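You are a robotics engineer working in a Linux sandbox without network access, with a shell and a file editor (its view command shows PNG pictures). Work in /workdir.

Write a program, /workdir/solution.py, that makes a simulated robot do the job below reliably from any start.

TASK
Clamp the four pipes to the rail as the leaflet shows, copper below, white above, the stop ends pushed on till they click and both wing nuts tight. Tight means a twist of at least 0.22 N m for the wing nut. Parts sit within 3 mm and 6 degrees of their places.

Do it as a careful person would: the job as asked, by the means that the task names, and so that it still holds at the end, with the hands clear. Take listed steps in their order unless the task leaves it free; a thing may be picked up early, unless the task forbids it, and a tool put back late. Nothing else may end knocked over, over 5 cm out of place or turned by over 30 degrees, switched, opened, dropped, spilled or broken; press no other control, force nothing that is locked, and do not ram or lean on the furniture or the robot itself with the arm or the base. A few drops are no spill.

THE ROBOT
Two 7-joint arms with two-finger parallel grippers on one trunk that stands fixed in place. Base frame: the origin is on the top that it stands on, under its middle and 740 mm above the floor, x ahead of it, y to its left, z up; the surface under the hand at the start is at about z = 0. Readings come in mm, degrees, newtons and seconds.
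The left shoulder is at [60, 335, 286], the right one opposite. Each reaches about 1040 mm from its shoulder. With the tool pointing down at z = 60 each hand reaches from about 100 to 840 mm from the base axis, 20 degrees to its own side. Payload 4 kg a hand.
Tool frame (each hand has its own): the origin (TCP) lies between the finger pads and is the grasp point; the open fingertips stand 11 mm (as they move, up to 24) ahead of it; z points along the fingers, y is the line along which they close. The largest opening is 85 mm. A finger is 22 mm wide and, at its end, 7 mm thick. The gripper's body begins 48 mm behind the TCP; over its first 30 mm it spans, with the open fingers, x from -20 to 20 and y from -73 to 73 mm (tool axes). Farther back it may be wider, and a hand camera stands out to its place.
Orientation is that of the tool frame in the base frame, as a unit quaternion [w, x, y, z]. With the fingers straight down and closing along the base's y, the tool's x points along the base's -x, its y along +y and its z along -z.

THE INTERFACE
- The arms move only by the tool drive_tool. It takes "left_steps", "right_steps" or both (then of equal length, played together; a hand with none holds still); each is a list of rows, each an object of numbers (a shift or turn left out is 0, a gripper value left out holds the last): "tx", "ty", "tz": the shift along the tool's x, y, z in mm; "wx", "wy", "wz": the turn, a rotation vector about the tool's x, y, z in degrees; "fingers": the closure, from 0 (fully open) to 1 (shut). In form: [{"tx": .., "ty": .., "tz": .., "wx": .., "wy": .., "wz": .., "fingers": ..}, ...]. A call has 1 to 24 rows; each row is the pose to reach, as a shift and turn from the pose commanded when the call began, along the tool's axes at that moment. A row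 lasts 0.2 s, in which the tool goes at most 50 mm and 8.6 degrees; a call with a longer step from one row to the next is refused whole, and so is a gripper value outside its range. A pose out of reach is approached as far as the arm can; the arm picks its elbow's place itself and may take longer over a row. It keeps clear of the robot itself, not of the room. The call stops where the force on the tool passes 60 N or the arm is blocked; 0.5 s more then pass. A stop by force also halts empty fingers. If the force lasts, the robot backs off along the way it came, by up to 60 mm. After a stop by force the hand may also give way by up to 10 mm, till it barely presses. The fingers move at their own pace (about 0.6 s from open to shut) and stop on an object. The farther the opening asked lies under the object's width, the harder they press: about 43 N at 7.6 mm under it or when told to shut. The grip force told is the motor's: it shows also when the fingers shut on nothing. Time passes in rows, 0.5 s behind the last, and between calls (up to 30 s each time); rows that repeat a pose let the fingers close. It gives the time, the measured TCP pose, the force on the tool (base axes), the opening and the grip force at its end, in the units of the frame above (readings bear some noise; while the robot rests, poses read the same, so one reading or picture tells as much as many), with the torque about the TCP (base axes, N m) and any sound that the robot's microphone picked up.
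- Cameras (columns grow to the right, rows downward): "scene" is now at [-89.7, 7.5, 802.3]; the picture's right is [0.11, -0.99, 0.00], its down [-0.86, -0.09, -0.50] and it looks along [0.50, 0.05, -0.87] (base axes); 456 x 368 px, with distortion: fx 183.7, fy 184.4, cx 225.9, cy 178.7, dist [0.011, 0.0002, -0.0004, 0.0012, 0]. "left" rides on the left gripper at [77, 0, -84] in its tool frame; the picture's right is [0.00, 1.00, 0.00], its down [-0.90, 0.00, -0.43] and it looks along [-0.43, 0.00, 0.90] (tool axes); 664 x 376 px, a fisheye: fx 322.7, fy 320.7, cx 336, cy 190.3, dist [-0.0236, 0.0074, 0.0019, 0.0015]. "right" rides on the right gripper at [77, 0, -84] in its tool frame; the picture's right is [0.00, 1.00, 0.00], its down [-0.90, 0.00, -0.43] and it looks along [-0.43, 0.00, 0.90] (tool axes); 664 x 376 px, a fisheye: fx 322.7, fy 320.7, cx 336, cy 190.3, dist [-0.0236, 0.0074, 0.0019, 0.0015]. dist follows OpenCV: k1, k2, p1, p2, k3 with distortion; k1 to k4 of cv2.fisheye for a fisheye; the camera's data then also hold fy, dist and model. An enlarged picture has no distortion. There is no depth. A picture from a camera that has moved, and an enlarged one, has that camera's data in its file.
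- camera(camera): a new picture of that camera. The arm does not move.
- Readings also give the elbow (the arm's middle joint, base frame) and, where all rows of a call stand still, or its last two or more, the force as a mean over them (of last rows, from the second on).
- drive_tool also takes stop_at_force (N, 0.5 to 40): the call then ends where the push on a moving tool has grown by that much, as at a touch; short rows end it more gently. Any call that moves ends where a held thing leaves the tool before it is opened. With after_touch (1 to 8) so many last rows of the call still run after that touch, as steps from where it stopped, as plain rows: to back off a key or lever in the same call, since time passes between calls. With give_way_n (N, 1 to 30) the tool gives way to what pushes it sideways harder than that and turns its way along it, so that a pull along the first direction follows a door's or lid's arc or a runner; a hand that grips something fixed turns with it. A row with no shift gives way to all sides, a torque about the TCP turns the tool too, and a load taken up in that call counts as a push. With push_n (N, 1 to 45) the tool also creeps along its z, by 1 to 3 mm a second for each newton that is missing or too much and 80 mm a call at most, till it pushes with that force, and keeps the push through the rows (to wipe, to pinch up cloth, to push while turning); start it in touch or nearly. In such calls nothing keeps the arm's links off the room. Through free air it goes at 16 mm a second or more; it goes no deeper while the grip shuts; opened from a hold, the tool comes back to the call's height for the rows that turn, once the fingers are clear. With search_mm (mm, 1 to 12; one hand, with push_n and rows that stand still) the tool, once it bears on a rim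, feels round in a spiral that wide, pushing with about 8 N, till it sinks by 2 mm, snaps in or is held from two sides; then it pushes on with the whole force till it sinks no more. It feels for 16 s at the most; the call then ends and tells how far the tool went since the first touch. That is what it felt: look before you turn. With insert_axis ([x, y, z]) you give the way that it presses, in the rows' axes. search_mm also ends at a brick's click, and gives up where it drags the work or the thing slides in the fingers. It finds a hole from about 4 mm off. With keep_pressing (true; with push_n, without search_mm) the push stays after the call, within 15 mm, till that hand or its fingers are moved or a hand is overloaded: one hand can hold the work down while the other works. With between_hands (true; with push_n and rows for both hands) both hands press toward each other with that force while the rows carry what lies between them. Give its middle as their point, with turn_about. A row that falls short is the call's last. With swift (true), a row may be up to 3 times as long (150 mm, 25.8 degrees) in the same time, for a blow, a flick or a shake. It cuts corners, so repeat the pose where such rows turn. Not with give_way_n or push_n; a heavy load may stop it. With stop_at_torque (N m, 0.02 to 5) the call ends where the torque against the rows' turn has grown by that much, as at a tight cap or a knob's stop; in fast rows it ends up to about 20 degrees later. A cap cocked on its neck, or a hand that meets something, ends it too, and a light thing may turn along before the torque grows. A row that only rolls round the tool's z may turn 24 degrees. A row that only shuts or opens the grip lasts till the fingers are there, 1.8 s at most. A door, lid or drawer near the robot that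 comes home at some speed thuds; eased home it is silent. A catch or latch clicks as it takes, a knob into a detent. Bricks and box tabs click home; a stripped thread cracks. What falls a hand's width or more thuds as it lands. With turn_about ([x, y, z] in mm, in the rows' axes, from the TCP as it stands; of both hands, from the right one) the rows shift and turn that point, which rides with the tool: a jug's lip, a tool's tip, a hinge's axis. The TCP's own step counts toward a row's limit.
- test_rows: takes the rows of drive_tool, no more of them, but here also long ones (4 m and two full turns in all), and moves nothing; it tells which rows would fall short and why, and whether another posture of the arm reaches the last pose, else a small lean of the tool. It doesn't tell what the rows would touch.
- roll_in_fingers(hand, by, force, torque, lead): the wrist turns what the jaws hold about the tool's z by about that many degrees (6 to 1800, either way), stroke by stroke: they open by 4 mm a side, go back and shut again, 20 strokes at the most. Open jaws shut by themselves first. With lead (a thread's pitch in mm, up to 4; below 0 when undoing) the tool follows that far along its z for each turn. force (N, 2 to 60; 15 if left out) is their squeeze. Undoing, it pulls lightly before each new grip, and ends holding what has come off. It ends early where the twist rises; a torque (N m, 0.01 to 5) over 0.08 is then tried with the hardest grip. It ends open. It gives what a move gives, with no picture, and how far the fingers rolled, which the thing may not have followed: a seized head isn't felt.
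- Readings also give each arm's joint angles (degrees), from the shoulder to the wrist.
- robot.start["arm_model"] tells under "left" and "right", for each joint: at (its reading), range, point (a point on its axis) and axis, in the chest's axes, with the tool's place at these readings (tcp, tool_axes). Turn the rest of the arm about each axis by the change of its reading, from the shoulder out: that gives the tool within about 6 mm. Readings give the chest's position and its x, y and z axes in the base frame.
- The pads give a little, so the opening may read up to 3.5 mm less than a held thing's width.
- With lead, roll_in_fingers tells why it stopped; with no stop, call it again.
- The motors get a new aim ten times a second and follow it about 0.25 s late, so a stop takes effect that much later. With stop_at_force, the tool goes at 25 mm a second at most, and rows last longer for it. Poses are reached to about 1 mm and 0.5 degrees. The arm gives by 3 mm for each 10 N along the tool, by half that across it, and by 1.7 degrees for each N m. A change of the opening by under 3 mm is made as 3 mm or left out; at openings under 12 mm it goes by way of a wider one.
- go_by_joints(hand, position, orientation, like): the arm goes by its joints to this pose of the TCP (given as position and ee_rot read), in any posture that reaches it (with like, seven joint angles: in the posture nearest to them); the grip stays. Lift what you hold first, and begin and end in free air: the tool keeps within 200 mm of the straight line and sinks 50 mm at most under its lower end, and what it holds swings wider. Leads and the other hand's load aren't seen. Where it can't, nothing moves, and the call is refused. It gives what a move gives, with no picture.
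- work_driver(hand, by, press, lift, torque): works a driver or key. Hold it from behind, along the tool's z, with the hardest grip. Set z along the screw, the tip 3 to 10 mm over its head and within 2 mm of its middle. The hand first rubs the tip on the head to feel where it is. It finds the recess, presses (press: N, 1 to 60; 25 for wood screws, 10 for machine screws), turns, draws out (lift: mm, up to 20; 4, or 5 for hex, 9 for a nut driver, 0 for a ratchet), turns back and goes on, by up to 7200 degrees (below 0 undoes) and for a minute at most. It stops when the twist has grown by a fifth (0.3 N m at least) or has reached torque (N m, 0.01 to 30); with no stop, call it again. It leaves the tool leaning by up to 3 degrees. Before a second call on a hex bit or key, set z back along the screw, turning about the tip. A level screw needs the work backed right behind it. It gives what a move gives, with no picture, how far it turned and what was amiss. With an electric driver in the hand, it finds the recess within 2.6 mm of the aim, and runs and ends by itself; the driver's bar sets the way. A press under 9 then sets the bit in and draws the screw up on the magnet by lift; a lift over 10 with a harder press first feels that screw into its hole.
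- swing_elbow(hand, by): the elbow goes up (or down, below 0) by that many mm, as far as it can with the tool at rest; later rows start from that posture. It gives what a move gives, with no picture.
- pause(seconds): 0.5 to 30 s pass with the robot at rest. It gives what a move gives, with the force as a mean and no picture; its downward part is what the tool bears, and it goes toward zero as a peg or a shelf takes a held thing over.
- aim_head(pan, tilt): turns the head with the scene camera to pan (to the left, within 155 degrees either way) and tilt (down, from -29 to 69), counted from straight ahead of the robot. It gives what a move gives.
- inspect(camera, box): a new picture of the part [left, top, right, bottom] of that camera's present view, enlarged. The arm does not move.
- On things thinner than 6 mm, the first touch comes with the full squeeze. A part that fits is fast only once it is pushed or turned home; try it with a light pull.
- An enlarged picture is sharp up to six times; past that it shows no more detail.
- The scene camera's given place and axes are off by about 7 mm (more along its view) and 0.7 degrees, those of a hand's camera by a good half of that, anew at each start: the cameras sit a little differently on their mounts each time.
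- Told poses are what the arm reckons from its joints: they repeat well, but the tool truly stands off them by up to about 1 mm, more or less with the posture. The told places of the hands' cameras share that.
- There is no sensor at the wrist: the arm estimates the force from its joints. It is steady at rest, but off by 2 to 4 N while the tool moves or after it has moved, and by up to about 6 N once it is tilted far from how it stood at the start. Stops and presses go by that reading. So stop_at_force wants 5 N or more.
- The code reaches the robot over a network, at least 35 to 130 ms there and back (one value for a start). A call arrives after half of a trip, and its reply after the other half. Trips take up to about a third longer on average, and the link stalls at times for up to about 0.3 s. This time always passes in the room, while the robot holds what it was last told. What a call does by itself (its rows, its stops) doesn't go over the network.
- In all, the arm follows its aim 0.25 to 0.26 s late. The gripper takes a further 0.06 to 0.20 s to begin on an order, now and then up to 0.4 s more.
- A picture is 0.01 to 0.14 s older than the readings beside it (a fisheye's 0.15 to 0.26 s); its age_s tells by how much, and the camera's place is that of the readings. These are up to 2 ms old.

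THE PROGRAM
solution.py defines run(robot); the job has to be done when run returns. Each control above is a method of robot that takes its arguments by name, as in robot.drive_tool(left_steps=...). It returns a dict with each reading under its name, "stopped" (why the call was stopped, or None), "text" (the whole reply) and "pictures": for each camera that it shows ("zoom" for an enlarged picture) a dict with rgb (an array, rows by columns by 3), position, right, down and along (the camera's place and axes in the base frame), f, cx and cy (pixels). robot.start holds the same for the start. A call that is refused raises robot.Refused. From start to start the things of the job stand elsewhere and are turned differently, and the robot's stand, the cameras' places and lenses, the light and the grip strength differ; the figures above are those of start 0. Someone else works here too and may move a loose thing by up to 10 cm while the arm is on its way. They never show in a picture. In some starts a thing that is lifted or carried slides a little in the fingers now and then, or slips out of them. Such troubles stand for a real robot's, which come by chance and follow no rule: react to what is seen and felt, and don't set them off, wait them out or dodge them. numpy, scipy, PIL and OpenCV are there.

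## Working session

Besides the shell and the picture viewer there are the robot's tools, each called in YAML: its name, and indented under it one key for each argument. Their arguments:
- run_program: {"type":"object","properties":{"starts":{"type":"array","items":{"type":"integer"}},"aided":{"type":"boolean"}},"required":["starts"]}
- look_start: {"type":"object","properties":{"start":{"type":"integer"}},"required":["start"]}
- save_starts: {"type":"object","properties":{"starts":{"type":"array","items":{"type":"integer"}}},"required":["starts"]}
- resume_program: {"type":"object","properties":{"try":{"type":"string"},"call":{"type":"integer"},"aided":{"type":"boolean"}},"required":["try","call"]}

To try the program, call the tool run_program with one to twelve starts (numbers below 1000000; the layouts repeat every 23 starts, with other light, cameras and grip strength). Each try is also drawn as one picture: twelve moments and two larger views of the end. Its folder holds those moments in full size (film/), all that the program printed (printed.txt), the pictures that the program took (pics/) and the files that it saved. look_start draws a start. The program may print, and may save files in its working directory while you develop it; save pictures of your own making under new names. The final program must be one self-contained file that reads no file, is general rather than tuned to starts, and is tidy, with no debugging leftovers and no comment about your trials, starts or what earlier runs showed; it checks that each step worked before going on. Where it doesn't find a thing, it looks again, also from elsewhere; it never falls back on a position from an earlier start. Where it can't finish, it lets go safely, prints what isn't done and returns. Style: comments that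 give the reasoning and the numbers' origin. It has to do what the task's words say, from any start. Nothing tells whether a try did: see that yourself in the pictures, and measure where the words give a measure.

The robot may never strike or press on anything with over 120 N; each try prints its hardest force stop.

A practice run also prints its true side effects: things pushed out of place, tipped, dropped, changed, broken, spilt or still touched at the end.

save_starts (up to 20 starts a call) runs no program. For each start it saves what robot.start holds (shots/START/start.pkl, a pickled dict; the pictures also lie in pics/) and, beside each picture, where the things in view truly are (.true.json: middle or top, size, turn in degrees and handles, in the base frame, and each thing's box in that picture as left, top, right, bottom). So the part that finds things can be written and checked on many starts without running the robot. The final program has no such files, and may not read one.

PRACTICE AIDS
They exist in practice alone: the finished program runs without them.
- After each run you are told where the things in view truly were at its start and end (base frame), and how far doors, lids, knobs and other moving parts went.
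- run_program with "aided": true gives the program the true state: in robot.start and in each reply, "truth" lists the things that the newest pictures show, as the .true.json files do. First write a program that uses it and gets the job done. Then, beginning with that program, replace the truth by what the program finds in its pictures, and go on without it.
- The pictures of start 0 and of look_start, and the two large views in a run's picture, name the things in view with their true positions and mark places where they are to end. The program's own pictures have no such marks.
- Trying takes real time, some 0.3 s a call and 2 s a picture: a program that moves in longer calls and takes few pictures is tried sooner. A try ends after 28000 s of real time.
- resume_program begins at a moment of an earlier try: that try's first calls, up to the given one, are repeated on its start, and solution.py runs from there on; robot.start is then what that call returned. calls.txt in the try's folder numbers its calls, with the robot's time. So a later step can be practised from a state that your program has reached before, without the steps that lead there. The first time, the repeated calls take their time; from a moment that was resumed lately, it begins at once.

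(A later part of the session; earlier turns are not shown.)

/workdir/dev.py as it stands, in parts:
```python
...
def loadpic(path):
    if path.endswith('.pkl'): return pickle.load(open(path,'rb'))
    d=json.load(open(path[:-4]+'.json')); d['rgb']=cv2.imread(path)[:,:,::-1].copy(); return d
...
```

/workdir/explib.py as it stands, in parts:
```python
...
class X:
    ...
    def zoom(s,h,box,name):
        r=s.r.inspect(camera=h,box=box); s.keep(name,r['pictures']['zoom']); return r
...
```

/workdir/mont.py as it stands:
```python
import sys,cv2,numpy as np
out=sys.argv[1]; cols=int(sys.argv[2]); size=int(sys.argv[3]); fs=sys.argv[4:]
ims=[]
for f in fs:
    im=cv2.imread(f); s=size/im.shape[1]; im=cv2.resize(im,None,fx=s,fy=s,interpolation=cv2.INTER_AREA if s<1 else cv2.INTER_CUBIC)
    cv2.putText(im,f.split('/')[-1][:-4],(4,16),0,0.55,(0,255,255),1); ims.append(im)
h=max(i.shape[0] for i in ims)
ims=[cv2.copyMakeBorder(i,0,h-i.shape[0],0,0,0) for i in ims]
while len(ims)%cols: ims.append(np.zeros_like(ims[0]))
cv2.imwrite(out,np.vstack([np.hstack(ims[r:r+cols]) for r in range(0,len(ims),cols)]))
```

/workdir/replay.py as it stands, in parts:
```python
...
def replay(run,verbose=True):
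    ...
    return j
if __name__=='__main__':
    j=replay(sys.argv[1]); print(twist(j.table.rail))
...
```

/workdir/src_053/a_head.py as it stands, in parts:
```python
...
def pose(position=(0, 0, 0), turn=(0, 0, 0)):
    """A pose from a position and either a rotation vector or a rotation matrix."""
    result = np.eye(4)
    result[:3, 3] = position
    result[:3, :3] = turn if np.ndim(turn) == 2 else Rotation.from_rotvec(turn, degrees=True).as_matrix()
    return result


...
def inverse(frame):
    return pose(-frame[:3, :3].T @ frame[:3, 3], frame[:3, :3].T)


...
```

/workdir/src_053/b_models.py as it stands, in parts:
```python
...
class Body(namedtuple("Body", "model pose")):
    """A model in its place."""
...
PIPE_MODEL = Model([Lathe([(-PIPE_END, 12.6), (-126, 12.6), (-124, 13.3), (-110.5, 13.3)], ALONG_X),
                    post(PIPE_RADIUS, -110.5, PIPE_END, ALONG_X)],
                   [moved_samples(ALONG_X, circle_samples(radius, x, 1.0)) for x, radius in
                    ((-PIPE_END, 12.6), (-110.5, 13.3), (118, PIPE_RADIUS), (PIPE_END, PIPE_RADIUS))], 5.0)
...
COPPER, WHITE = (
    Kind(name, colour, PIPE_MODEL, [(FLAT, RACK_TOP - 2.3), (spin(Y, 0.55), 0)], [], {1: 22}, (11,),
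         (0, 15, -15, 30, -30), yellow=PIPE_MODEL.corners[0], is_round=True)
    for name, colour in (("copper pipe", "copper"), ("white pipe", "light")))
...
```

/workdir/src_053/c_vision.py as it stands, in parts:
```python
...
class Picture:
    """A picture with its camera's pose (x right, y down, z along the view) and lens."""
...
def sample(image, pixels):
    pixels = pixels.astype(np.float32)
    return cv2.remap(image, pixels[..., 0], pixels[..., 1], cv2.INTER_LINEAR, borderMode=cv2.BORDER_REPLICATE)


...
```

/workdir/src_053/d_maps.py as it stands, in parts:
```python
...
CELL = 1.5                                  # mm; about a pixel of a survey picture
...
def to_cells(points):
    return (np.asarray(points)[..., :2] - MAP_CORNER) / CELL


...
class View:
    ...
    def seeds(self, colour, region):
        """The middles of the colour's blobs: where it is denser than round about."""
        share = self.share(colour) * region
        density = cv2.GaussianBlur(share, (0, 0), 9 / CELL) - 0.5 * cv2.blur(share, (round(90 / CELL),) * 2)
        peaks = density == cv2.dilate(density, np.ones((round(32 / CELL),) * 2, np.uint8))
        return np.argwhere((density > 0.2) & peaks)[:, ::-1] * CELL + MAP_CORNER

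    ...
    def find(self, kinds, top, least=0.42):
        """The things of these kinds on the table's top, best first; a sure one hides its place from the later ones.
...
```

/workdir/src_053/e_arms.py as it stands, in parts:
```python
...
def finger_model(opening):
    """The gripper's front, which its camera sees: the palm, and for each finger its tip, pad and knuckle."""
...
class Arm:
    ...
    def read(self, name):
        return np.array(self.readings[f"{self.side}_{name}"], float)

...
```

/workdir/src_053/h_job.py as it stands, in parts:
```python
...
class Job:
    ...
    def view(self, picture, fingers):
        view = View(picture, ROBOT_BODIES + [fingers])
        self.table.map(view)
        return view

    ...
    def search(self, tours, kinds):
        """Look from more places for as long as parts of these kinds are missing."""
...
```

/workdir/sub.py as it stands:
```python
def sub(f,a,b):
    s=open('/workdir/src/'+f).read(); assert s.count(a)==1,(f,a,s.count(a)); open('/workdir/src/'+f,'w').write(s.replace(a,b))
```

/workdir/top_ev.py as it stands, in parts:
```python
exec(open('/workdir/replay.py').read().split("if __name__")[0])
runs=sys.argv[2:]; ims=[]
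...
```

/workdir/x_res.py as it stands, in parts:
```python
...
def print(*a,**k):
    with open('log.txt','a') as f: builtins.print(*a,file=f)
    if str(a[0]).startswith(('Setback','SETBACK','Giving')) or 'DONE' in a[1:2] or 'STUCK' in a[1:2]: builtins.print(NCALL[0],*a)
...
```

View /workdir/runs/054_start23016/film.png

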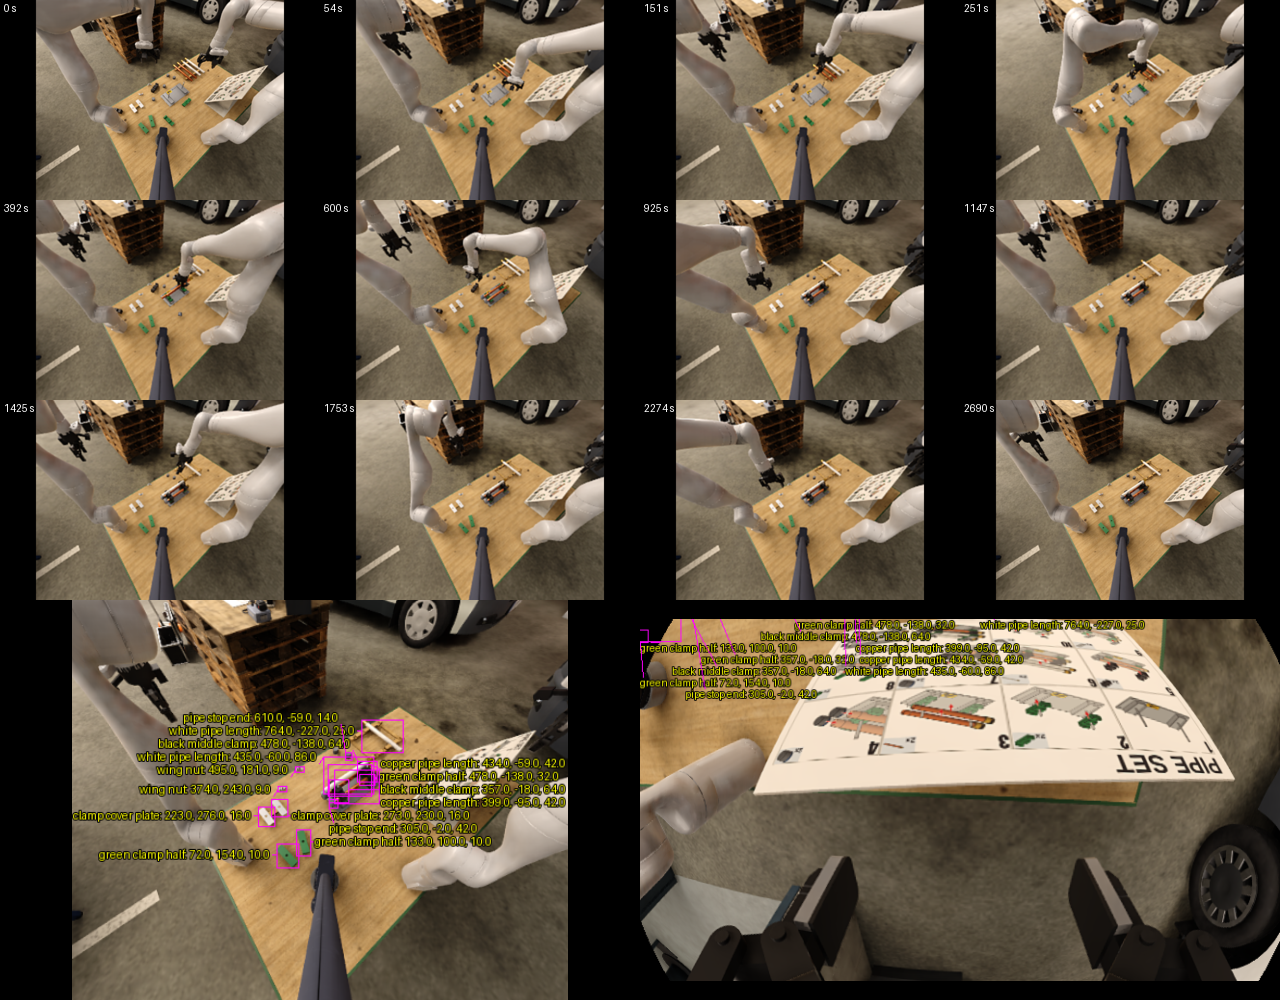

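```bash
cd /workdir && python - <<'E'
import glob,json,re,numpy as np
fs=sorted(glob.glob('runs/054_start23016/pics/*.json'),key=lambda f:int(re.search(r'(\d+)_',f.split('pics/')[1])[1]))
d=json.load(open(fs[10])); print({k:v for k,v in d.items()})
for f in fs[55:135]:
    d=json.load(open(f)); p=np.array(d['position']); a=np.array(d['along']); hit=p-a*p[2]/a[2]
    print(f.split('/')[-1][:-5],p.round().astype(int).tolist(),hit[:2].round().astype(int).tolist(),end=' | ')
E
grep -n "inspect" runs/054_start23016/calls.txt | tail -25 | cut -d: -f2 | tr '\n' ';'
```

```text
{'position': [577.4, -5.1, 253.1], 'right': [-0.1686, -0.9857, -0.003], 'down': [-0.8028, 0.1355, 0.5808], 'along': [-0.572, 0.1003, -0.8141], 'f': 385.6, 'cx': 94.9, 'cy': 385.1, 'age_s': 0.211}
369_zoom [385, 150, 240] [490, 105] | 379_zoom [533, -84, 270] [442, -175] | 387_zoom [492, -5, 324] [383, -115] | 393_zoom [193, 557, 192] [174, 278] | 402_zoom [462, 87, 222] [235, -141] | 410_zoom [489, -6, 323] [380, -116] | 416_zoom [822, -285, 276] [785, -249] | 425_zoom [470, -95, 270] [435, -60] | 433_zoom [437, -60, 341] [394, -104] | 437_right [614, -170, 442] [533, -170] | 440_right [383, -230, 462] [298, -231] | 443_right [212, -77, 462] [210, -162] | 448_left [613, 170, 441] [530, 168] | 451_left [382, 231, 461] [296, 229] | 454_left [208, 79, 461] [210, 164] | 458_left [340, 301, 329] [106, 300] | 461_left [342, -43, 356] [274, 26] | 464_left [480, 8, 362] [480, 74] | 467_left [650, 199, 361] [650, 265] | 470_left [679, 348, 362] [679, 414] | 476_right [341, -299, 331] [107, -302] | 479_right [345, 44, 357] [275, -28] | 482_right [482, -8, 361] [481, -75] | 485_right [652, -198, 362] [651, -265] | 489_right [682, -348, 361] [681, -415] | 493_right [165, -208, 334] [-52, 49] | 496_right [-79, -232,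 314] [-79, 88] | 503_left [164, 208, 332] [-51, -50] | 507_left [-81, 232, 313] [-80, -86] | 513_zoom [251, -112, 313] [487, -66] | 516_zoom [489, -160, 342] [382, -37] | 519_zoom [452, 24, 343] [399, -131] | 522_left [612, 170, 442] [530, 171] | 525_left [382, 230, 461] [296, 229] | 528_left [210, 77, 461] [210, 162] | 533_right [613, -169, 443] [532, -169] | 537_right [383, -230, 462] [299, -230] | 540_right [211, -78, 463] [212, -163] | 543_right [342, -300, 330] [104, -302] | 546_right [344, 43, 357] [274, -26] | 549_right [481, -8, 362] [482, -76] | 552_right [651, -197, 362] [652, -265] | 555_right [681, -347, 362] [682, -416] | 560_left [340, 300, 330] [105, 299] | 565_left [344, -42, 356] [274, 26] | 569_left [481, 8, 361] [480, 74] | 572_left [650, 198, 361] [651, 265] | 575_left [680, 346, 362] [680, 413] | 579_left [165, 207, 334] [-55, -54] | 584_left [-80, 231, 312] [-80, -90] | 592_right [167, -207, 333] [-51, 52] | 597_right [-79, -231, 314] [-77, 87] | 602_zoom [433, -248, 313] [411, -9] | 605_zoom [558, 19, 312] [360, -120] | 608_zoom [264, -7, 313] [483, -107] | 613_right [613, -170, 442] [532, -171] | 616_right [382, -230, 462] [298, -231] | 619_right [212, -77, 463] [211, -162] | 625_left [612, 170, 442] [532, 169] | 629_left [382, 230, 462] [298, 229] | 632_left [210, 78, 462] [210, 163] | 635_left [340, 300, 329] [104, 298] | 638_left [342, -44, 356] [272, 25] | 642_left [480, 8, 362] [480, 74] | 645_left [649, 198, 362] [649, 264] | 648_left [680, 348, 362] [680, 414] | 653_right [342, -300, 330] [107, -301] | 656_right [345, 43, 356] [275, -27] | 659_right [482, -8, 361] [483, -76] | 662_right [652, -198, 361] [651, -265] | 665_right [681, -348, 361] [680, -414] | 669_right [166, -208, 333] [-51, 49] | 672_right [-80, -231, 312] [-78, 88] | 680_left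 [164, 207, 333] [-51, -50] | 683_left [-80, 232, 312] [-82, -88] | 688_zoom [252, -112, 313] [486, -63] | 691_zoom [489, -160, 343] [382, -37] | 694_zoom [453, 25, 342] [400, -131] | 697_left [613, 170, 441] [529, 168] | 700_left [382, 231, 461] [298, 230] | 723 1333.6 s inspect;799 1491.8 s inspect;802 1496.2 s inspect;805 1500.5 s inspect;886 1665.6 s inspect;889 1670.0 s inspect;892 1674.9 s inspect;969 1829.9 s inspect;972 1834.2 s inspect;975 1838.5 s inspect;1055 2001.3 s inspect;1058 2005.7 s inspect;1061 2010.0 s inspect;1138 2161.7 s inspect;1141 2165.9 s inspect;1144 2170.2 s inspect;1224 2331.7 s inspect;1227 2336.1 s inspect;1230 2340.3 s inspect;1307 2496.3 s inspect;1310 2500.6 s inspect;1313 2504.9 s inspect;1390 2653.4 s inspect;1393 2658.5 s inspect;1396 2663.4 s inspect;
```

```bash
cd /workdir && cat src/d_maps.py src/f_table.py; sed -n '/def view/,$p' src/h_job.py
```

```text
# ------------------------------------------------------------- finding things on the table

CELL = 1.5                                  # mm; about a pixel of a survey picture
MAP_CORNER = np.array([-300.0, -700.0])     # the map covers all that the hands can reach
GROUND = grid(np.arange(-700, 700, CELL), np.arange(-300, 1000, CELL), [0])[:, [1, 0, 2]].reshape(934, -1, 3)


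def to_cells(points):
    return (np.asarray(points)[..., :2] - MAP_CORNER) / CELL


def disc(radius):
    return cv2.getStructuringElement(cv2.MORPH_ELLIPSE, (2 * round(radius / CELL) + 1,) * 2)


def halo(points, margin, count=48):
    """Points spread evenly along a loop that runs round the given ones at a margin."""
    angles = np.linspace(0, 2 * np.pi, 25)
    ways = np.c_[np.cos(angles), np.sin(angles)]
    loop = points[(points @ ways.T).argmax(0)] + margin * ways
    lengths = np.r_[0, np.cumsum(np.linalg.norm(np.diff(loop, axis=0), axis=1))]
    stations = np.linspace(0, lengths[-1], count, endpoint=False)
    return np.c_[np.interp(stations, lengths, loop[:, 0]), np.interp(stations, lengths, loop[:, 1])]


def sort_colours(picture, pixels):
    """For each colour, which of an array of places in the picture show it."""
    logs = np.log(picture.blurred(0.6) + 8)
    shades = np.dstack([logs.mean(2), -np.diff(logs, axis=2)])
    # The wood's own colour takes out the cast of the light and the camera. Against it, grey lies
    # at -0.19 in log red over green and at -0.38 in log green over blue.
    woody = cv2.inRange(shades, (4.2, 0.1, 0.25), (6, 0.45, 0.8)) > 0
    wood = np.median(shades[woody], axis=0) if woody.any() else np.float32([4.9, 0.21, 0.39])
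    light, red, warm = sample(shades - wood, pixels).transpose(2, 0, 1)
    green = (red < -0.25) & (red - warm / 2 < -0.18)
    grey = (0.19 * red + 0.38 * warm < -0.09) & ~green
    drab = grey | (light < -1.6) & ~green   # grey or black
    return {"wood": (np.abs(red) < 0.12) & (warm > -0.15) & (warm < 0.25) & (light > -0.9), "green": green,
            "drab": drab, "dark": drab & (light < -0.2), "grey": grey & (light > -1.3), "light": grey & (light > -0.45),
            "copper": red > 0.25, "yellow": (warm > 0.3) & (np.abs(red) < 0.25)}


class View:
    """A wide picture, laid flat on the table's plane and sorted into colours."""

    def __init__(self, picture, screens):
        self.picture, self.eye = picture, picture.eye
        pixels = picture.project(GROUND)
        # The fisheye's rim is dark, and flatter than 53 degrees things hide each other.
        self.open = (picture.shows(pixels) & (np.linalg.norm(pixels - picture.centre, axis=2) < 330)
                     & (np.linalg.norm(GROUND[..., :2] - self.eye[:2], axis=2) < 1.3 * self.eye[2])).astype(np.uint8)
        for body in screens:
            self.cover(body)
        self.colours = sort_colours(picture, pixels)

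    def flat(self, points):
        """The cells in front of which the camera sees these points."""
        heights = self.eye[2] - points[:, 2:]
        return to_cells(self.eye[:2] + (points[:, :2] - self.eye[:2]) * self.eye[2] / heights)

    def cover(self, body, margin=4):
        """Leave out what a known body hides."""
        for skin in body.model.skins:
            points = apply(body.pose, skin)
            points = points[points[:, 2] < self.eye[2] - 25]
            if len(points):
                outline = cv2.convexHull(self.flat(points).round().astype(np.int32))
                cv2.fillConvexPoly(self.open, outline, 0)
                cv2.polylines(self.open, [outline], True, 0, round(2 * margin / CELL))

    def share(self, *colours):
        return (np.any([self.colours[colour] for colour in colours], axis=0) & (self.open > 0)).astype(np.float32)

    def filled(self, body, share):
        """The mean of a share over a body's outline."""
        return sample(share, self.flat(apply(body.pose, body.model.core))[None]).mean()

    def seeds(self, colour, region):
        """The middles of the colour's blobs: where it is denser than round about."""
        share = self.share(colour) * region
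        density = cv2.GaussianBlur(share, (0, 0), 9 / CELL) - 0.5 * cv2.blur(share, (round(90 / CELL),) * 2)
        peaks = density == cv2.dilate(density, np.ones((round(32 / CELL),) * 2, np.uint8))
        return np.argwhere((density > 0.2) & peaks)[:, ::-1] * CELL + MAP_CORNER

    def match(self, kind, rest, seed, share, yellow):
        """The pose near a seed in which a thing's outline is best filled with its colour, and free of
        it outside; and the difference of the two shares, as a score. A rough search leads a fine one."""
        marked = kind.yellow is not None
        anchor = kind.yellow.mean(0) if marked else np.zeros(3)
        rest = shift(*-apply(rest, anchor)[:2]) @ rest
        spot = seed + (self.eye[:2] - seed) * apply(rest, anchor)[2] / self.eye[2]
        reach = 10 if marked else 0.6 * kind.model.radius
        step = min(30, np.degrees(12 / np.linalg.norm(apply(rest, kind.model.points)[:, :2], axis=1).max()))
        yaws = np.arange(0, 360 if marked else 180, step)
        for shifts in (grid(*[span(reach, reach / 4)] * 2), grid(*[span(reach / 4, reach / 12)] * 2)):
            def mean(image, cells):
                return sample(image, cells + shifts[:, None] / CELL).mean(1)

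            scores = []
            for yaw in yaws:
                place = pose([*spot, 0], Z * yaw) @ rest
                scores.append(mean(share, self.flat(apply(place, kind.model.core)))
                              - mean(share, halo(self.flat(apply(place, kind.model.points)), 4 / CELL)))
                if marked:
                    scores[-1] *= np.minimum(2 * mean(yellow, self.flat(apply(place, (kind.yellow + anchor) / 2))), 1)
            best = np.unravel_index(np.argmax(scores), np.shape(scores))
            spot, yaw = spot + shifts[best[1]], yaws[best[0]]
            yaws = yaw + span(step / 2, step / 4)
        return np.max(scores), pose([*spot, 0], Z * yaw) @ rest

    def find(self, kinds, top, least=0.42):
        """The things of these kinds on the table's top, best first; a sure one hides its place from the later ones.
        The small kinds look alike, so for that one of them has to be beyond doubt."""
        matches, found, region = [], [], cv2.dilate(top, np.ones((25, 25), np.uint8))
        for kind in kinds:
            # The floor beyond the top may have the same colour, so that counts for less there.
            shares = self.share(*kind.colours) * np.float32(0.6 + 0.4 * top), self.share("yellow")
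            for seed in self.seeds(kind.colours[-1], region):
                rests = [self.match(kind, kind.rests[0], seed, *shares)]
                if least / 2 < rests[0][0]:
                    rests += [self.match(kind, rest, seed, *shares) for rest in kind.rests[1:]]
                best = max(score for score, _ in rests)
                if best > least:
                    matches.append((best, kind, [place for score, place in rests if score > 0.75 * best]))
        for score, kind, guesses in sorted(matches, key=lambda match: -match[0]):
            if self.filled(Body(kind.model, guesses[0]), self.share(*kind.colours)) > 0.5:
                # From afar, heights are hard to tell, so the likeliest one stands if it fits at all.
                fit = best_fit(self.picture, kind, [guess for guess in guesses if abs(guess - guesses[0])[2, 3] < 0.5])
                if fit.support < 0.55:
                    fit = best_fit(self.picture, kind, guesses)
                found.append(Part(kind, fit.pose, score * fit.support, guesses))
                if found[-1].trust > (CERTAIN if kind in SMALL else SURE):
                    self.cover(found[-1].body)
        return found


POSSIBLE, SURE, CERTAIN = 0.22, 0.45, 0.6   # of a part's trust


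class Part:
    """A thing on the table; `trust` says from 0 to 1 how well it has been recognised, and
    `guesses` are other ways in which it may lie. A stray part has fallen, and may lie anyhow."""

    def __init__(self, kind, place, trust=1.0, guesses=(), stray=False):
        self.kind, self.pose, self.trust, self.guesses, self.stray = kind, place, trust, list(guesses), stray

    @property
    def body(self):
        return Body(self.kind.model, self.pose)

    @property
    def core(self):
        return apply(self.pose, self.kind.model.core)

    @property
    def rank(self):
        """Which of two finds in one place is to stand. A stretch of a pipe may pass for a smaller part."""
        return self.trust * (1.4 if self.kind.model is PIPE_MODEL else 1)

    def overlaps(self, other):
        """Whether, seen from above, a third of either part lies on the other."""
        near = np.linalg.norm((self.core[:, None] - other.core)[..., :2], axis=2) < 6
        return max(near.any(0).mean(), near.any(1).mean()) > 1 / 3


def best_fit(picture, kind, guesses, screens=(), reach=4):
    """The best fit of a thing that rests on something level. An outline hardly tells its ends apart,
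    nor a small thing's sides, so the guesses are also tried turned round."""
    turn, fits = min(np.degrees(reach / kind.model.radius), 16), []
    yaws = range(0, 360, 90) if kind in SMALL else (0,) if kind.yellow is not None else (0, 180)
    for guess, yaw in itertools.product(guesses, yaws):
        place = pose(guess[:3, 3], spin(Z, yaw)[:3, :3] @ guess[:3, :3])
        # A nut on its side may roll by 20 degrees, till a wing meets the table.
        rolls = np.degrees(np.arcsin(place[2, 0])) + span(20, 20) if kind is NUT and abs(place[2, 2]) < 0.5 else [0]
        trials = grid(span(reach, 1.3), span(reach, 1.3), [0], [0], rolls, span(turn, turn / 2))
        # A percent of error in its distance would put a pipe's ends out of the fit's tolerance. So it
        # may float a little, and is afterward brought back to its height along the line of sight.
        floating = 1 if kind.model is PIPE_MODEL else FIXED
        fit = Fit(picture, kind.model, place, level(place),
                  [reach, reach, floating, FIXED, np.ptp(rolls) / 2 + FIXED, 2 * turn], screens, trials)
        sight = fit.pose[:3, 3] - picture.eye
        fit.pose = shift(*-sight * fit.change[2] / sight[2]) @ fit.pose
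        fit.merit -= 10 * max(abs(fit.change[2]) - 4, 0)
        fits.append(fit)
    # The first guess is the likeliest, and another has to beat it clearly.
    return max(fits, key=lambda fit: fit.merit + (0.06 * len(fit.points) if fit in fits[:len(yaws)] else 0))


# ------------------------------------------------------------------ what is on the table

# The robot's own mast (foot, plate and pole) and the columns of its arms, measured in the hands' pictures.
ROBOT_BODIES = [Body(Model([post(51, 0, 80), block(-116, 66, -25, 25, 78, 104), post(18, 104, 118, shift(-88)),
                            post(17, 0, 700, pose((-5, 0, 100), Y * -11))]), FLAT),
                *(Body(Model([post(50, 0, 200), post(58, 200, 350)]), shift(60, y)) for y in (-332, 332))]
# The wood that a pipe or a cover starts on, in that part's frame.
RACK = Model([block(-92, 92, -48, 48, -25, -15), block(-92, -68, -48, 48, -25, -5), block(68, 92, -48, 48, -25, -5)])
BATTEN = Model([block(-14, 14, -35, 35, -16, -2)])
# The leaflet, an A3 sheet at 61 degrees, with the strut behind it and 15 mm to spare at either side.
LEAFLET = Model([block(-3, 302, -225, 225, -160, 0)])
# What the pipes, the stop ends and the fingers round them pass through or hide, in the rail's frame.
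WORKSPACE = Model([block(-146, 180, -64, 64, 0, 120)])
NEEDED = {GREEN: 4, BLACK: 2, COVER: 2, COPPER: 2, WHITE: 2, STOP_END: 4, NUT: 2}


class Table:
    """All that has been seen of the table and the things on it."""

    def __init__(self):
        self.wood = np.zeros(GROUND.shape[:2])          # how much oftener wood has been seen than green
        self.top = np.zeros(GROUND.shape[:2], np.uint8)
        self.rail, self.leaflet, self.stands = None, [], []
        self.unfit = []                                 # bodies in the places where a part couldn't be set down
        self.loose, self.fitted = [], []                # the poses of fitted parts are in the rail's frame

    def assembly(self, rail=None, without=None):
        rail = self.rail if rail is None else rail
        return [] if rail is None else [Body(RAIL.model, rail)] + [
            Body(part.kind.model, rail @ part.pose) for part in self.fitted if part is not without]

    def bodies(self, without=None, trust=0):
        return (ROBOT_BODIES + self.leaflet + self.stands + self.assembly()
                + [part.body for part in self.loose if part is not without and part.trust > trust])

    def things(self):
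        """The bodies that aren't wooden, each with its colour, from the lowest up."""
        parts = [(part.body, part.kind.colours[0]) for part in self.loose if part.trust > CERTAIN]
        return (parts + list(zip(self.assembly(), ["grey"] + [part.kind.colours[0] for part in self.fitted]))
                + [(body, "grey") for body in ROBOT_BODIES + self.leaflet])

    @property
    def workspace(self):
        return Body(WORKSPACE, self.rail)

    @property
    def finished(self):
        """The assembly as it will be in the end."""
        return [Body(kind.model, self.rail @ goal) for kind, goal in STEPS]

    def missing(self, kinds):
        parts = self.fitted + [part for part in self.loose if part.trust > SURE]
        return [kind for kind in kinds if sum(part.kind is kind for part in parts) < NEEDED[kind]]

    def map(self, view):
        """Add the wood that a view shows. The floor may be wooden too, so the top is the outline round
        that stretch of it, parted from the rest by the green edge, of which most lies near the robot."""
        self.wood += cv2.morphologyEx(view.share("wood"), cv2.MORPH_OPEN, disc(4)) - view.share("green")
        count, stretches = cv2.connectedComponents(cv2.morphologyEx(np.uint8(self.wood > 0), cv2.MORPH_OPEN, disc(3)))
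        if count > 1:
            weights = np.exp(-np.linalg.norm(GROUND, axis=2) / 150)
            nearest = 1 + np.bincount(stretches.ravel(), weights.ravel())[1:].argmax()
            outline = cv2.convexHull(cv2.findNonZero(np.uint8(stretches == nearest)))
            self.top = cv2.fillConvexPoly(np.zeros_like(self.top), outline, 1)

    def find_leaflet(self):
        """The leaflet's foot is a line with wood before it and past its ends, and none to be seen behind it,
        where the sheet leans back. A rough search for that pattern leads a fine one."""
        bare, hidden = np.float32(self.wood > 0), np.float32(self.top & (self.wood <= 0))
        cv2.circle(hidden, to_cells(self.rail[:3, 3]).astype(int).tolist(), round(160 / CELL), 0, -1)
        spots, yaws = GROUND[::12, ::12, :2].reshape(-1, 2), np.arange(0, 360, 5)
        for play in (14, 3):
            pattern = [(bare, grid([-play, -play - 12], span(200, 25))),
                       (bare / 2, grid([10, 25], [-220 - play, -210 - play, 210 + play, 220 + play])),
                       (2 * hidden, grid([play, 30, 70], np.linspace(play - 210, 210 - play, 17)))]
            scores = [sum(sample(image, to_cells(spots[:, None] + points @ spin(Z, yaw)[:2, :2].T)).mean(1)
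                          for image, points in pattern) / 3.5 for yaw in yaws]
            best = np.unravel_index(np.argmax(scores), np.shape(scores))
            foot = pose([*spots[best[1]], 0], Z * yaws[best[0]])
            spots, yaws = spots[best[1]] + grid(span(40, 2), span(40, 2)), yaws[best[0]] + span(6, 0.5)
        log("leaflet", np.max(scores), twist(foot))
        if np.max(scores) > 0.75:
            self.leaflet[:] = [Body(LEAFLET, foot @ spin(Y, -61))]

    def note(self, view):
        """Bring the list of loose parts up to date with a view."""
        for body in self.leaflet + self.assembly():
            view.cover(body)
        wood = view.share("wood")
        self.loose = [part for part in self.loose if view.filled(part.body, wood) < 0.6]
        for part in self.loose:
            if part.trust > CERTAIN and view.filled(part.body, wood) < 0.2:
                view.cover(part.body)
        # Large things first, since a corner of one may pass for a small one.
        for kinds in ([COPPER, WHITE], [GREEN], [BLACK, COVER], [STOP_END, NUT]):
            for part in view.find(kinds, self.top):
                self.add(part)

    def holds(self, part):
        return sample(self.top, to_cells(part.core)[None]).mean() > 0.7

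    def add(self, part):
        """Take a find into the list, unless it is off the top or a better one is in its place."""
        if part.trust < POSSIBLE or not self.holds(part):
            return
        rivals = [other for other in self.loose if part.overlaps(other)]
        if all(part.rank > other.rank for other in rivals):
            self.loose = [other for other in self.loose if other not in rivals] + [part]
            stand = {COPPER: RACK, WHITE: RACK, COVER: BATTEN}.get(part.kind)
            if stand and part.trust > SURE and not self.fitted:
                self.stands = [body for body in self.stands if gap(body.pose, part.pose)[0] > 20]
                self.stands.append(Body(stand, level(part.pose) @ shift(z=part.kind.rests[0][2, 3] - part.pose[2, 3])))

    def free_spots(self, origin):
        """A few places to set a part down, with their costs: roomy, handy for both arms, not far from where
        the part comes from, and away from the edge, over which it might bounce if it slipped out."""
        spots = grid(np.arange(160, 660, 30), np.arange(-280, 300, 30))
        margins = CELL * sample(cv2.distanceTransform(self.top, cv2.DIST_L2, 5), to_cells(spots)[None])[0]
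        rings = [circle_samples(radius, 5, 15)[:, :3] for radius in (10, 30, 50, 70, 90)]
        bodies, options, chosen = self.bodies() + self.unfit + [self.workspace], [], []
        for spot, margin in zip(spots[margins > 55], margins[margins > 55]):
            crowding = next((len(rings) - count for count, ring in enumerate(rings)
                             if clearance(ring + [*spot, 0], bodies) < 12), 0)
            options.append((crowding + np.linalg.norm(spot - (380, 30)) / 300 + np.linalg.norm(spot - origin) / 100
                            + (max(140 - margin, 0) / 40) ** 2, spot))
        for cost, spot in sorted(options, key=lambda option: option[0]):
            if len(chosen) < 5 and all(np.linalg.norm(spot - other) > 55 for _, other in chosen):
                chosen.append((cost, spot))
        return chosen


    def view(self, picture, fingers):
        view = View(picture, ROBOT_BODIES + [fingers])
        self.table.map(view)
        return view

    def survey(self):
        """Find the rail, calibrate both cameras on it, and then find the leaflet and the parts."""
        shots, rails = [], []
        for looks in (FIRST_LOOKS, MORE_LOOKS[0]):
            for arm, picture in self.tour(looks):
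                shots.append((arm, picture, arm.fingers))
                rails += self.view(picture, arm.fingers).find([RAIL], self.table.top)
            rail = max(rails, key=lambda part: part.trust, default=None)
            if rail and rail.trust > POSSIBLE:
                break
        else:
            raise Hopeless("the rail wasn't found")
        self.table.rail = rail.pose
        self.table.find_leaflet()
        for arm in sorted(self.arms, key=lambda arm: abs(arm.aim[1, 3])):
            self.calibrate(arm)
        self.table.wood[:] = 0
        views = [self.view(picture.corrected(arm.correction), fingers) for arm, picture, fingers in shots]
        self.table.find_leaflet()
        for view in views:
            self.table.note(view)
        self.search(MORE_LOOKS, NEEDED)

    def search(self, tours, kinds):
        """Look from more places for as long as parts of these kinds are missing."""
        for looks in tours:
            if self.table.missing(kinds):
                for arm, picture in self.tour(looks):
                    self.table.note(self.view(picture, arm.fingers))
                    if not self.table.missing(kinds):
                        return

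    def calibrate(self, arm):
        """Views from four sides tell the camera's offset, which turns with the hand, from the rail's place."""
        bearing, fits = arm.bearing(self.table.rail[:3, 3]), []
        for roll, pitch, distance, aside in ((50, -15, 300, -100), (135, 10, 290, 100), (225, -25, 310, -100),
                                             (310, 0, 290, 100), (180, -10, 350, 0), (90, -10, 350, 0)):
            if len(fits) < 4:
                with contextlib.suppress(Setback):
                    self.travel(arm, arm.lookout(self.table.rail[:3, 3], bearing + roll, pitch, distance, aside))
                    picture = arm.look_at(Body(RAIL.model, self.table.rail), 25)
                    fit = Fit(picture, RAIL.model, self.table.rail, self.table.rail, [9, 9, 7, 1, 1, 2], [arm.fingers],
                              grid(span(18, 1.5), span(18, 1.5), span(9, 4.5), [0], [0], span(1.5, 0.75)))
                    fits += [fit] if fit.support > 0.55 else []
        if len(fits) < 3:
            raise Hopeless(f"the {arm.side} camera doesn't see the rail well enough")
        arm.correction, arm.rail = calibrate(fits, self.table.rail)
        self.table.rail = arm.rail
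```

```bash
cd /workdir && P=runs/054_start23016/pics; python mont.py m.png 2 664 $P/437_right.png $P/485_right.png $P/489_right.png $P/416_zoom.png; cat st.py | head -30; cat dev.py | head -30
```

```text
# offline job from a saved state: job=offline('035_start14',15)
exec(open('/workdir/dev.py').read())
_x=open('/workdir/x_log.py').read()
exec(_x[_x.index('KINDS='):_x.index('STATE=None')]); NCALL=[0]
class Fake:
    class Refused(Exception): pass
def offline(run,i):
    r=Fake(); r.start=pickle.load(open(f"/workdir/shots/{int(run.split('start')[1])%23}/start.pkl",'rb'))
    return restore(r,pickle.load(open(f'/workdir/runs/{run}/state_{i:02d}.pkl','rb')))
import glob, json, pickle, sys, os
SRC=sorted(glob.glob('/workdir/src/*.py'))
open('/workdir/joined.py','w').write(''.join(open(f).read() for f in SRC)); exec(compile(open('/workdir/joined.py').read(),'/workdir/joined.py','exec'))
def log(*a,**k): pass
np.set_printoptions(precision=2,suppress=True,linewidth=150)
def loadpic(path):
    if path.endswith('.pkl'): return pickle.load(open(path,'rb'))
    d=json.load(open(path[:-4]+'.json')); d['rgb']=cv2.imread(path)[:,:,::-1].copy(); return d
def draw(fit,im=None,k=1):
    if im is None: im=cv2.resize(fit.picture.rgb[:,:,::-1],None,fx=k,fy=k,interpolation=cv2.INTER_CUBIC)
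    w=getattr(fit,'weights',np.zeros(len(fit.points)))
    if len(w)!=len(fit.points): w=np.zeros(len(fit.points))
    for p,a in zip(fit.pixels(fit.change),w):
        q=((p+.5)*k-.5)*16
        cv2.circle(im,(int(q[0]),int(q[1])),16,(255,255,0) if a>.5 else (0,0,255),-1,cv2.LINE_AA,4)
    return im
def sheet(ims,cols,path,size=None):
    if size: ims=[cv2.resize(i,None,fx=size/i.shape[1],fy=size/i.shape[1],interpolation=cv2.INTER_AREA) for i in ims]
    h=max(i.shape[0] for i in ims); w=max(i.shape[1] for i in ims)
    ims=[cv2.copyMakeBorder(i,0,h-i.shape[0],0,w-i.shape[1],0) for i in ims]
    while len(ims)%cols: ims.append(np.zeros_like(ims[0]))
    cv2.imwrite(path,np.vstack([np.hstack(ims[r:r+cols]) for r in range(0,len(ims),cols)]))

def loadfit(path):
    d=pickle.load(open(path,'rb')); p=Picture.__new__(Picture); vars(p).update(d['pic'],rgb=cv2.imdecode(d['png'],1),blurs={})
    M=lambda n: finger_model(n) if isinstance(n,int) else {k.name:k for k in [RAIL,*NEEDED]}[n].model
    return [p,M(d['model']),*d['rest'],[Body(M(n),q) for n,q in d['screens']],d['trials']]
```

View /workdir/m.png

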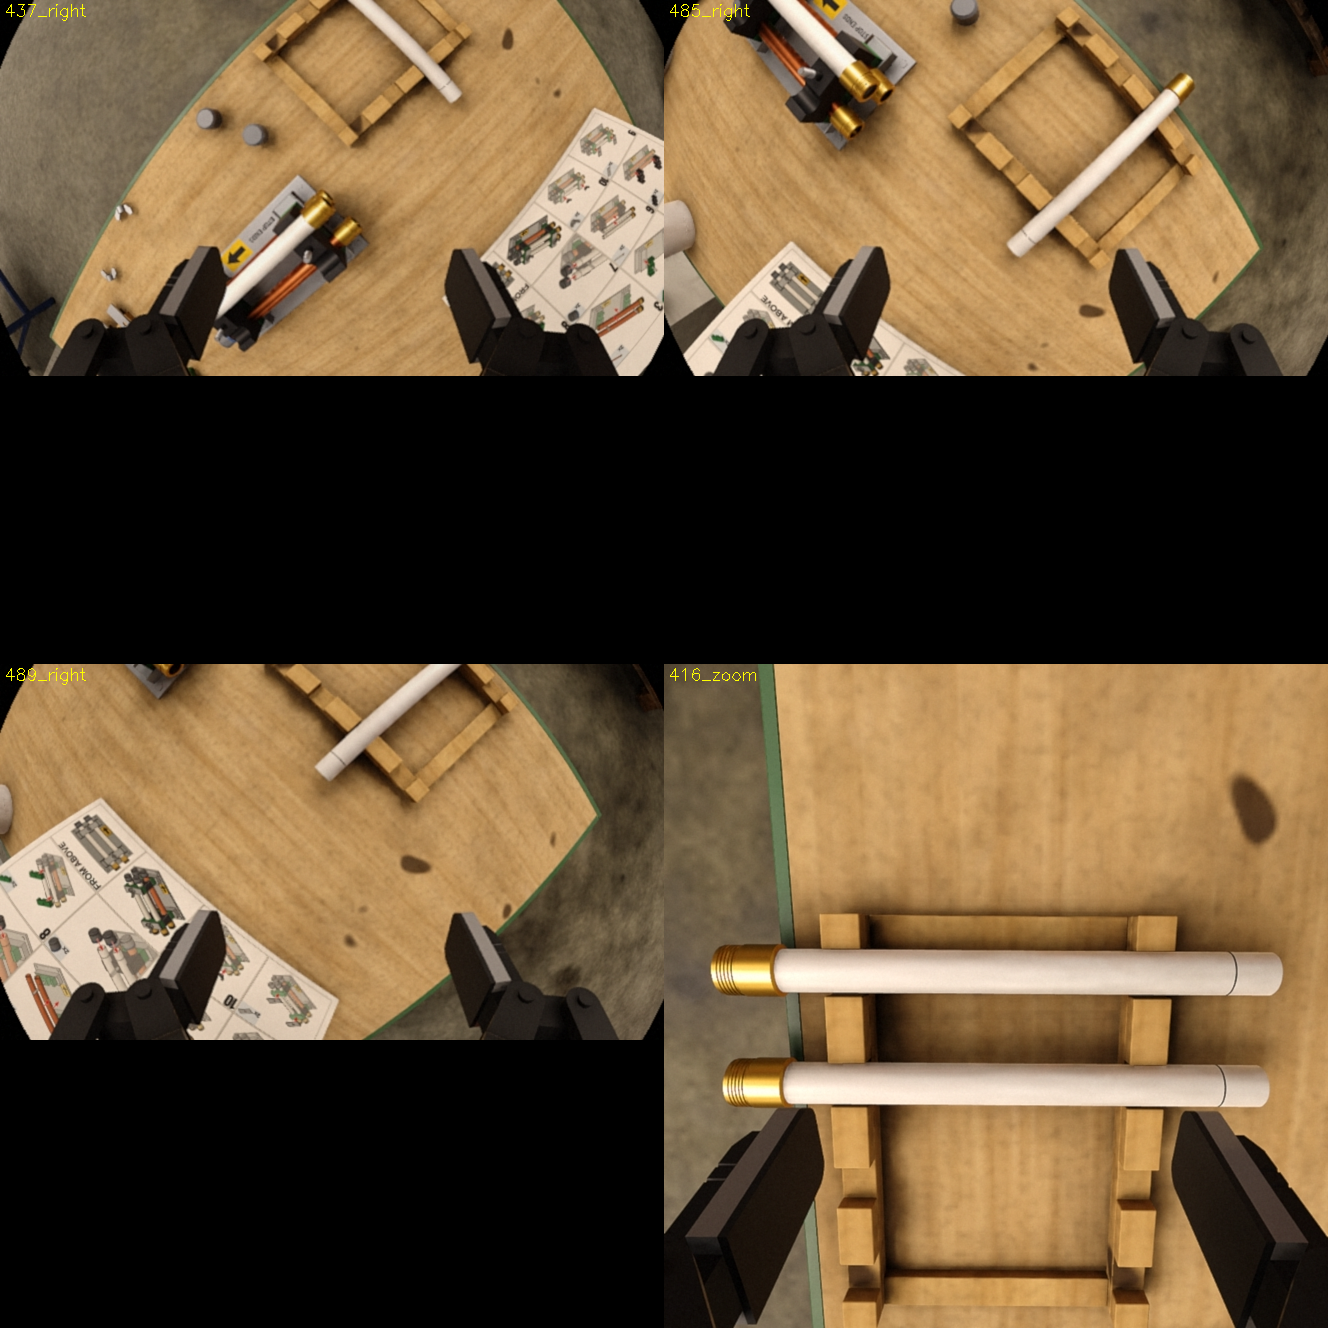

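```bash
cd /workdir && cat > t.py <<'E'
exec(open('/workdir/replay.py').read().split("if __name__")[0])
j=replay('054_start23016',False); T=j.table
print([(p.kind.name,p.pose[:2,3].round().tolist(),round(p.trust,2)) for p in T.loose if p.kind.model is PIPE_MODEL])
for n in ('485_right','552_right','662_right'):
    a=j.arms[1]; p=Picture(loadpic(f'runs/054_start23016/pics/{n}.png'),a.correction); v=j.view(p,Body(finger_model(85),p.told@inverse(a.mount)))
    out=cv2.distanceTransform(1-T.top,cv2.DIST_L2,5)*CELL
    s=v.seeds('yellow',np.ones_like(T.top)); print(n,[(x.round().tolist(),round(float(sample(out,to_cells(x[None])[None])[0,0]))) for x in s])
    print('   ',[(q.pose[:2,3].round().tolist(),round(q.trust,2)) for q in v.find([WHITE],T.top)])
E
python t.py
```

```text
[('copper pipe', [724.0, -186.0], np.float32(0.79)), ('copper pipe', [682.0, -142.0], np.float32(0.71)), ('white pipe', [807.0, -271.0], np.float32(0.66))]
485_right [([459.0, -181.0], 0), ([474.0, -136.0], 0), ([879.0, -134.0], 31), ([502.0, -130.0], 0), ([758.0, -112.0], 0), ([435.0, -30.0], 0)]
    [([419.0, -61.0], np.float32(0.24))]
552_right [([459.0, -181.0], 0), ([476.0, -136.0], 0), ([878.0, -134.0], 31), ([501.0, -130.0], 0), ([435.0, -31.0], 0)]
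    [([419.0, -61.0], np.float32(0.25))]
662_right [([459.0, -181.0], 0), ([474.0, -134.0], 0), ([879.0, -134.0], 31), ([501.0, -130.0], 0), ([752.0, -106.0], 0), ([718.0, -74.0], 0), ([435.0, -30.0], 0)]
    [([417.0, -54.0], np.float32(0.22)), ([403.0, -48.0], np.float32(0.24))]
```

```bash
cd /workdir && python - <<'E'
from sub import sub
sub('d_maps.py',"""        matches, found, region = [], [], cv2.dilate(top, np.ones((25, 25), np.uint8))
        for kind in kinds:
""","""        matches, found, beyond = [], [], CELL * cv2.distanceTransform(1 - top, cv2.DIST_L2, 5)
        for kind in kinds:
            region = beyond < (90 if kind.model is PIPE_MODEL else 20)  # a pipe's brass end may overhang the edge
""")
E
python t.py | grep -v "_right"; python - <<'E'
import glob,json,re,numpy as np
fs=sorted(glob.glob('/workdir/runs/054_start23014/pics/*zoom.json'),key=lambda f:int(re.search(r'(\d+)_',f.split('pics/')[1])[1]))
for f in fs[28:]:
    d=json.load(open(f)); p=np.array(d['position']); a=np.array(d['along']); hit=p-a*p[2]/a[2]
    print(f.split('/')[-1][:-10],p.round().astype(int).tolist(),end=' | ')
E
```

```text
[('copper pipe', [724.0, -186.0], np.float32(0.78)), ('copper pipe', [682.0, -142.0], np.float32(0.71)), ('white pipe', [807.0, -271.0], np.float32(0.67)), ('white pipe', [765.0, -228.0], np.float32(0.66))]
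    [([765.0, -228.0], np.float32(0.63)), ([419.0, -61.0], np.float32(0.24))]
    [([765.0, -228.0], np.float32(0.69)), ([419.0, -61.0], np.float32(0.25))]
    [([765.0, -228.0], np.float32(0.67)), ([417.0, -54.0], np.float32(0.22)), ([403.0, -48.0], np.float32(0.24))]
289 [463, 102, 140] | 300 [542, 4, 200] | 311 [589, -76, 222] | 321 [341, -37, 251] | 327 [341, -37, 251] | 355 [491, -7, 323] | 359 [499, 197, 240] | 369 [531, -84, 270] | 378 [490, -6, 323] | 381 [282, -27, 220] | 390 [428, 53, 250] | 399 [491, -6, 324] | 402 [614, -224, 243] | 413 [488, -114, 250] | 420 [491, -7, 324] | 423 [644, -274, 242] | 434 [442, -140, 250] | 441 [490, -6, 324] | 444 [742, -108, 249] | 456 [487, 98, 91] | 465 [587, -78, 222] | 474 [375, -2, 252] | 481 [376, -2, 252] | 509 [490, -7, 324] | 514 [497, 150, 140] | 525 [505, 58, 200] | 533 [424, 11, 221] | 542 [341, -38, 251] | 548 [341, -38, 251] | 577 [490, -8, 323] | 580 [134, 158, 205] | 589 [548, -70, 235] | 598 [490, -6, 324] | 601 [267, 21, 205] | 610 [429, 53, 233] | 618 [490, -7, 323] | 621 [297, 341, 208] | 632 [570, -45, 223] | 640 [490, -8, 323] | 647 [660, -427, 213] | 655 [258, 400, 179] | 666 [462, 86, 195] | 674 [489, -7, 324] | 678 [561, -69, 197] | 689 [574, 32, 192] | 698 [617, -48, 222] | 708 [423, -192, 252] | 794 [345, -150, 324] | 797 [574, -158, 197] | 808 [635, -28, 192] | 815 [677, -108, 221] | 825 [412, 36, 251] | 907 [345, -151, 323] | 
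```

```bash
cd /workdir && P=runs/054_start23014/pics; python mont.py m.png 3 460 $P/{420,441,509,577,598,907}_zoom.png
```

```text
(no output)
```

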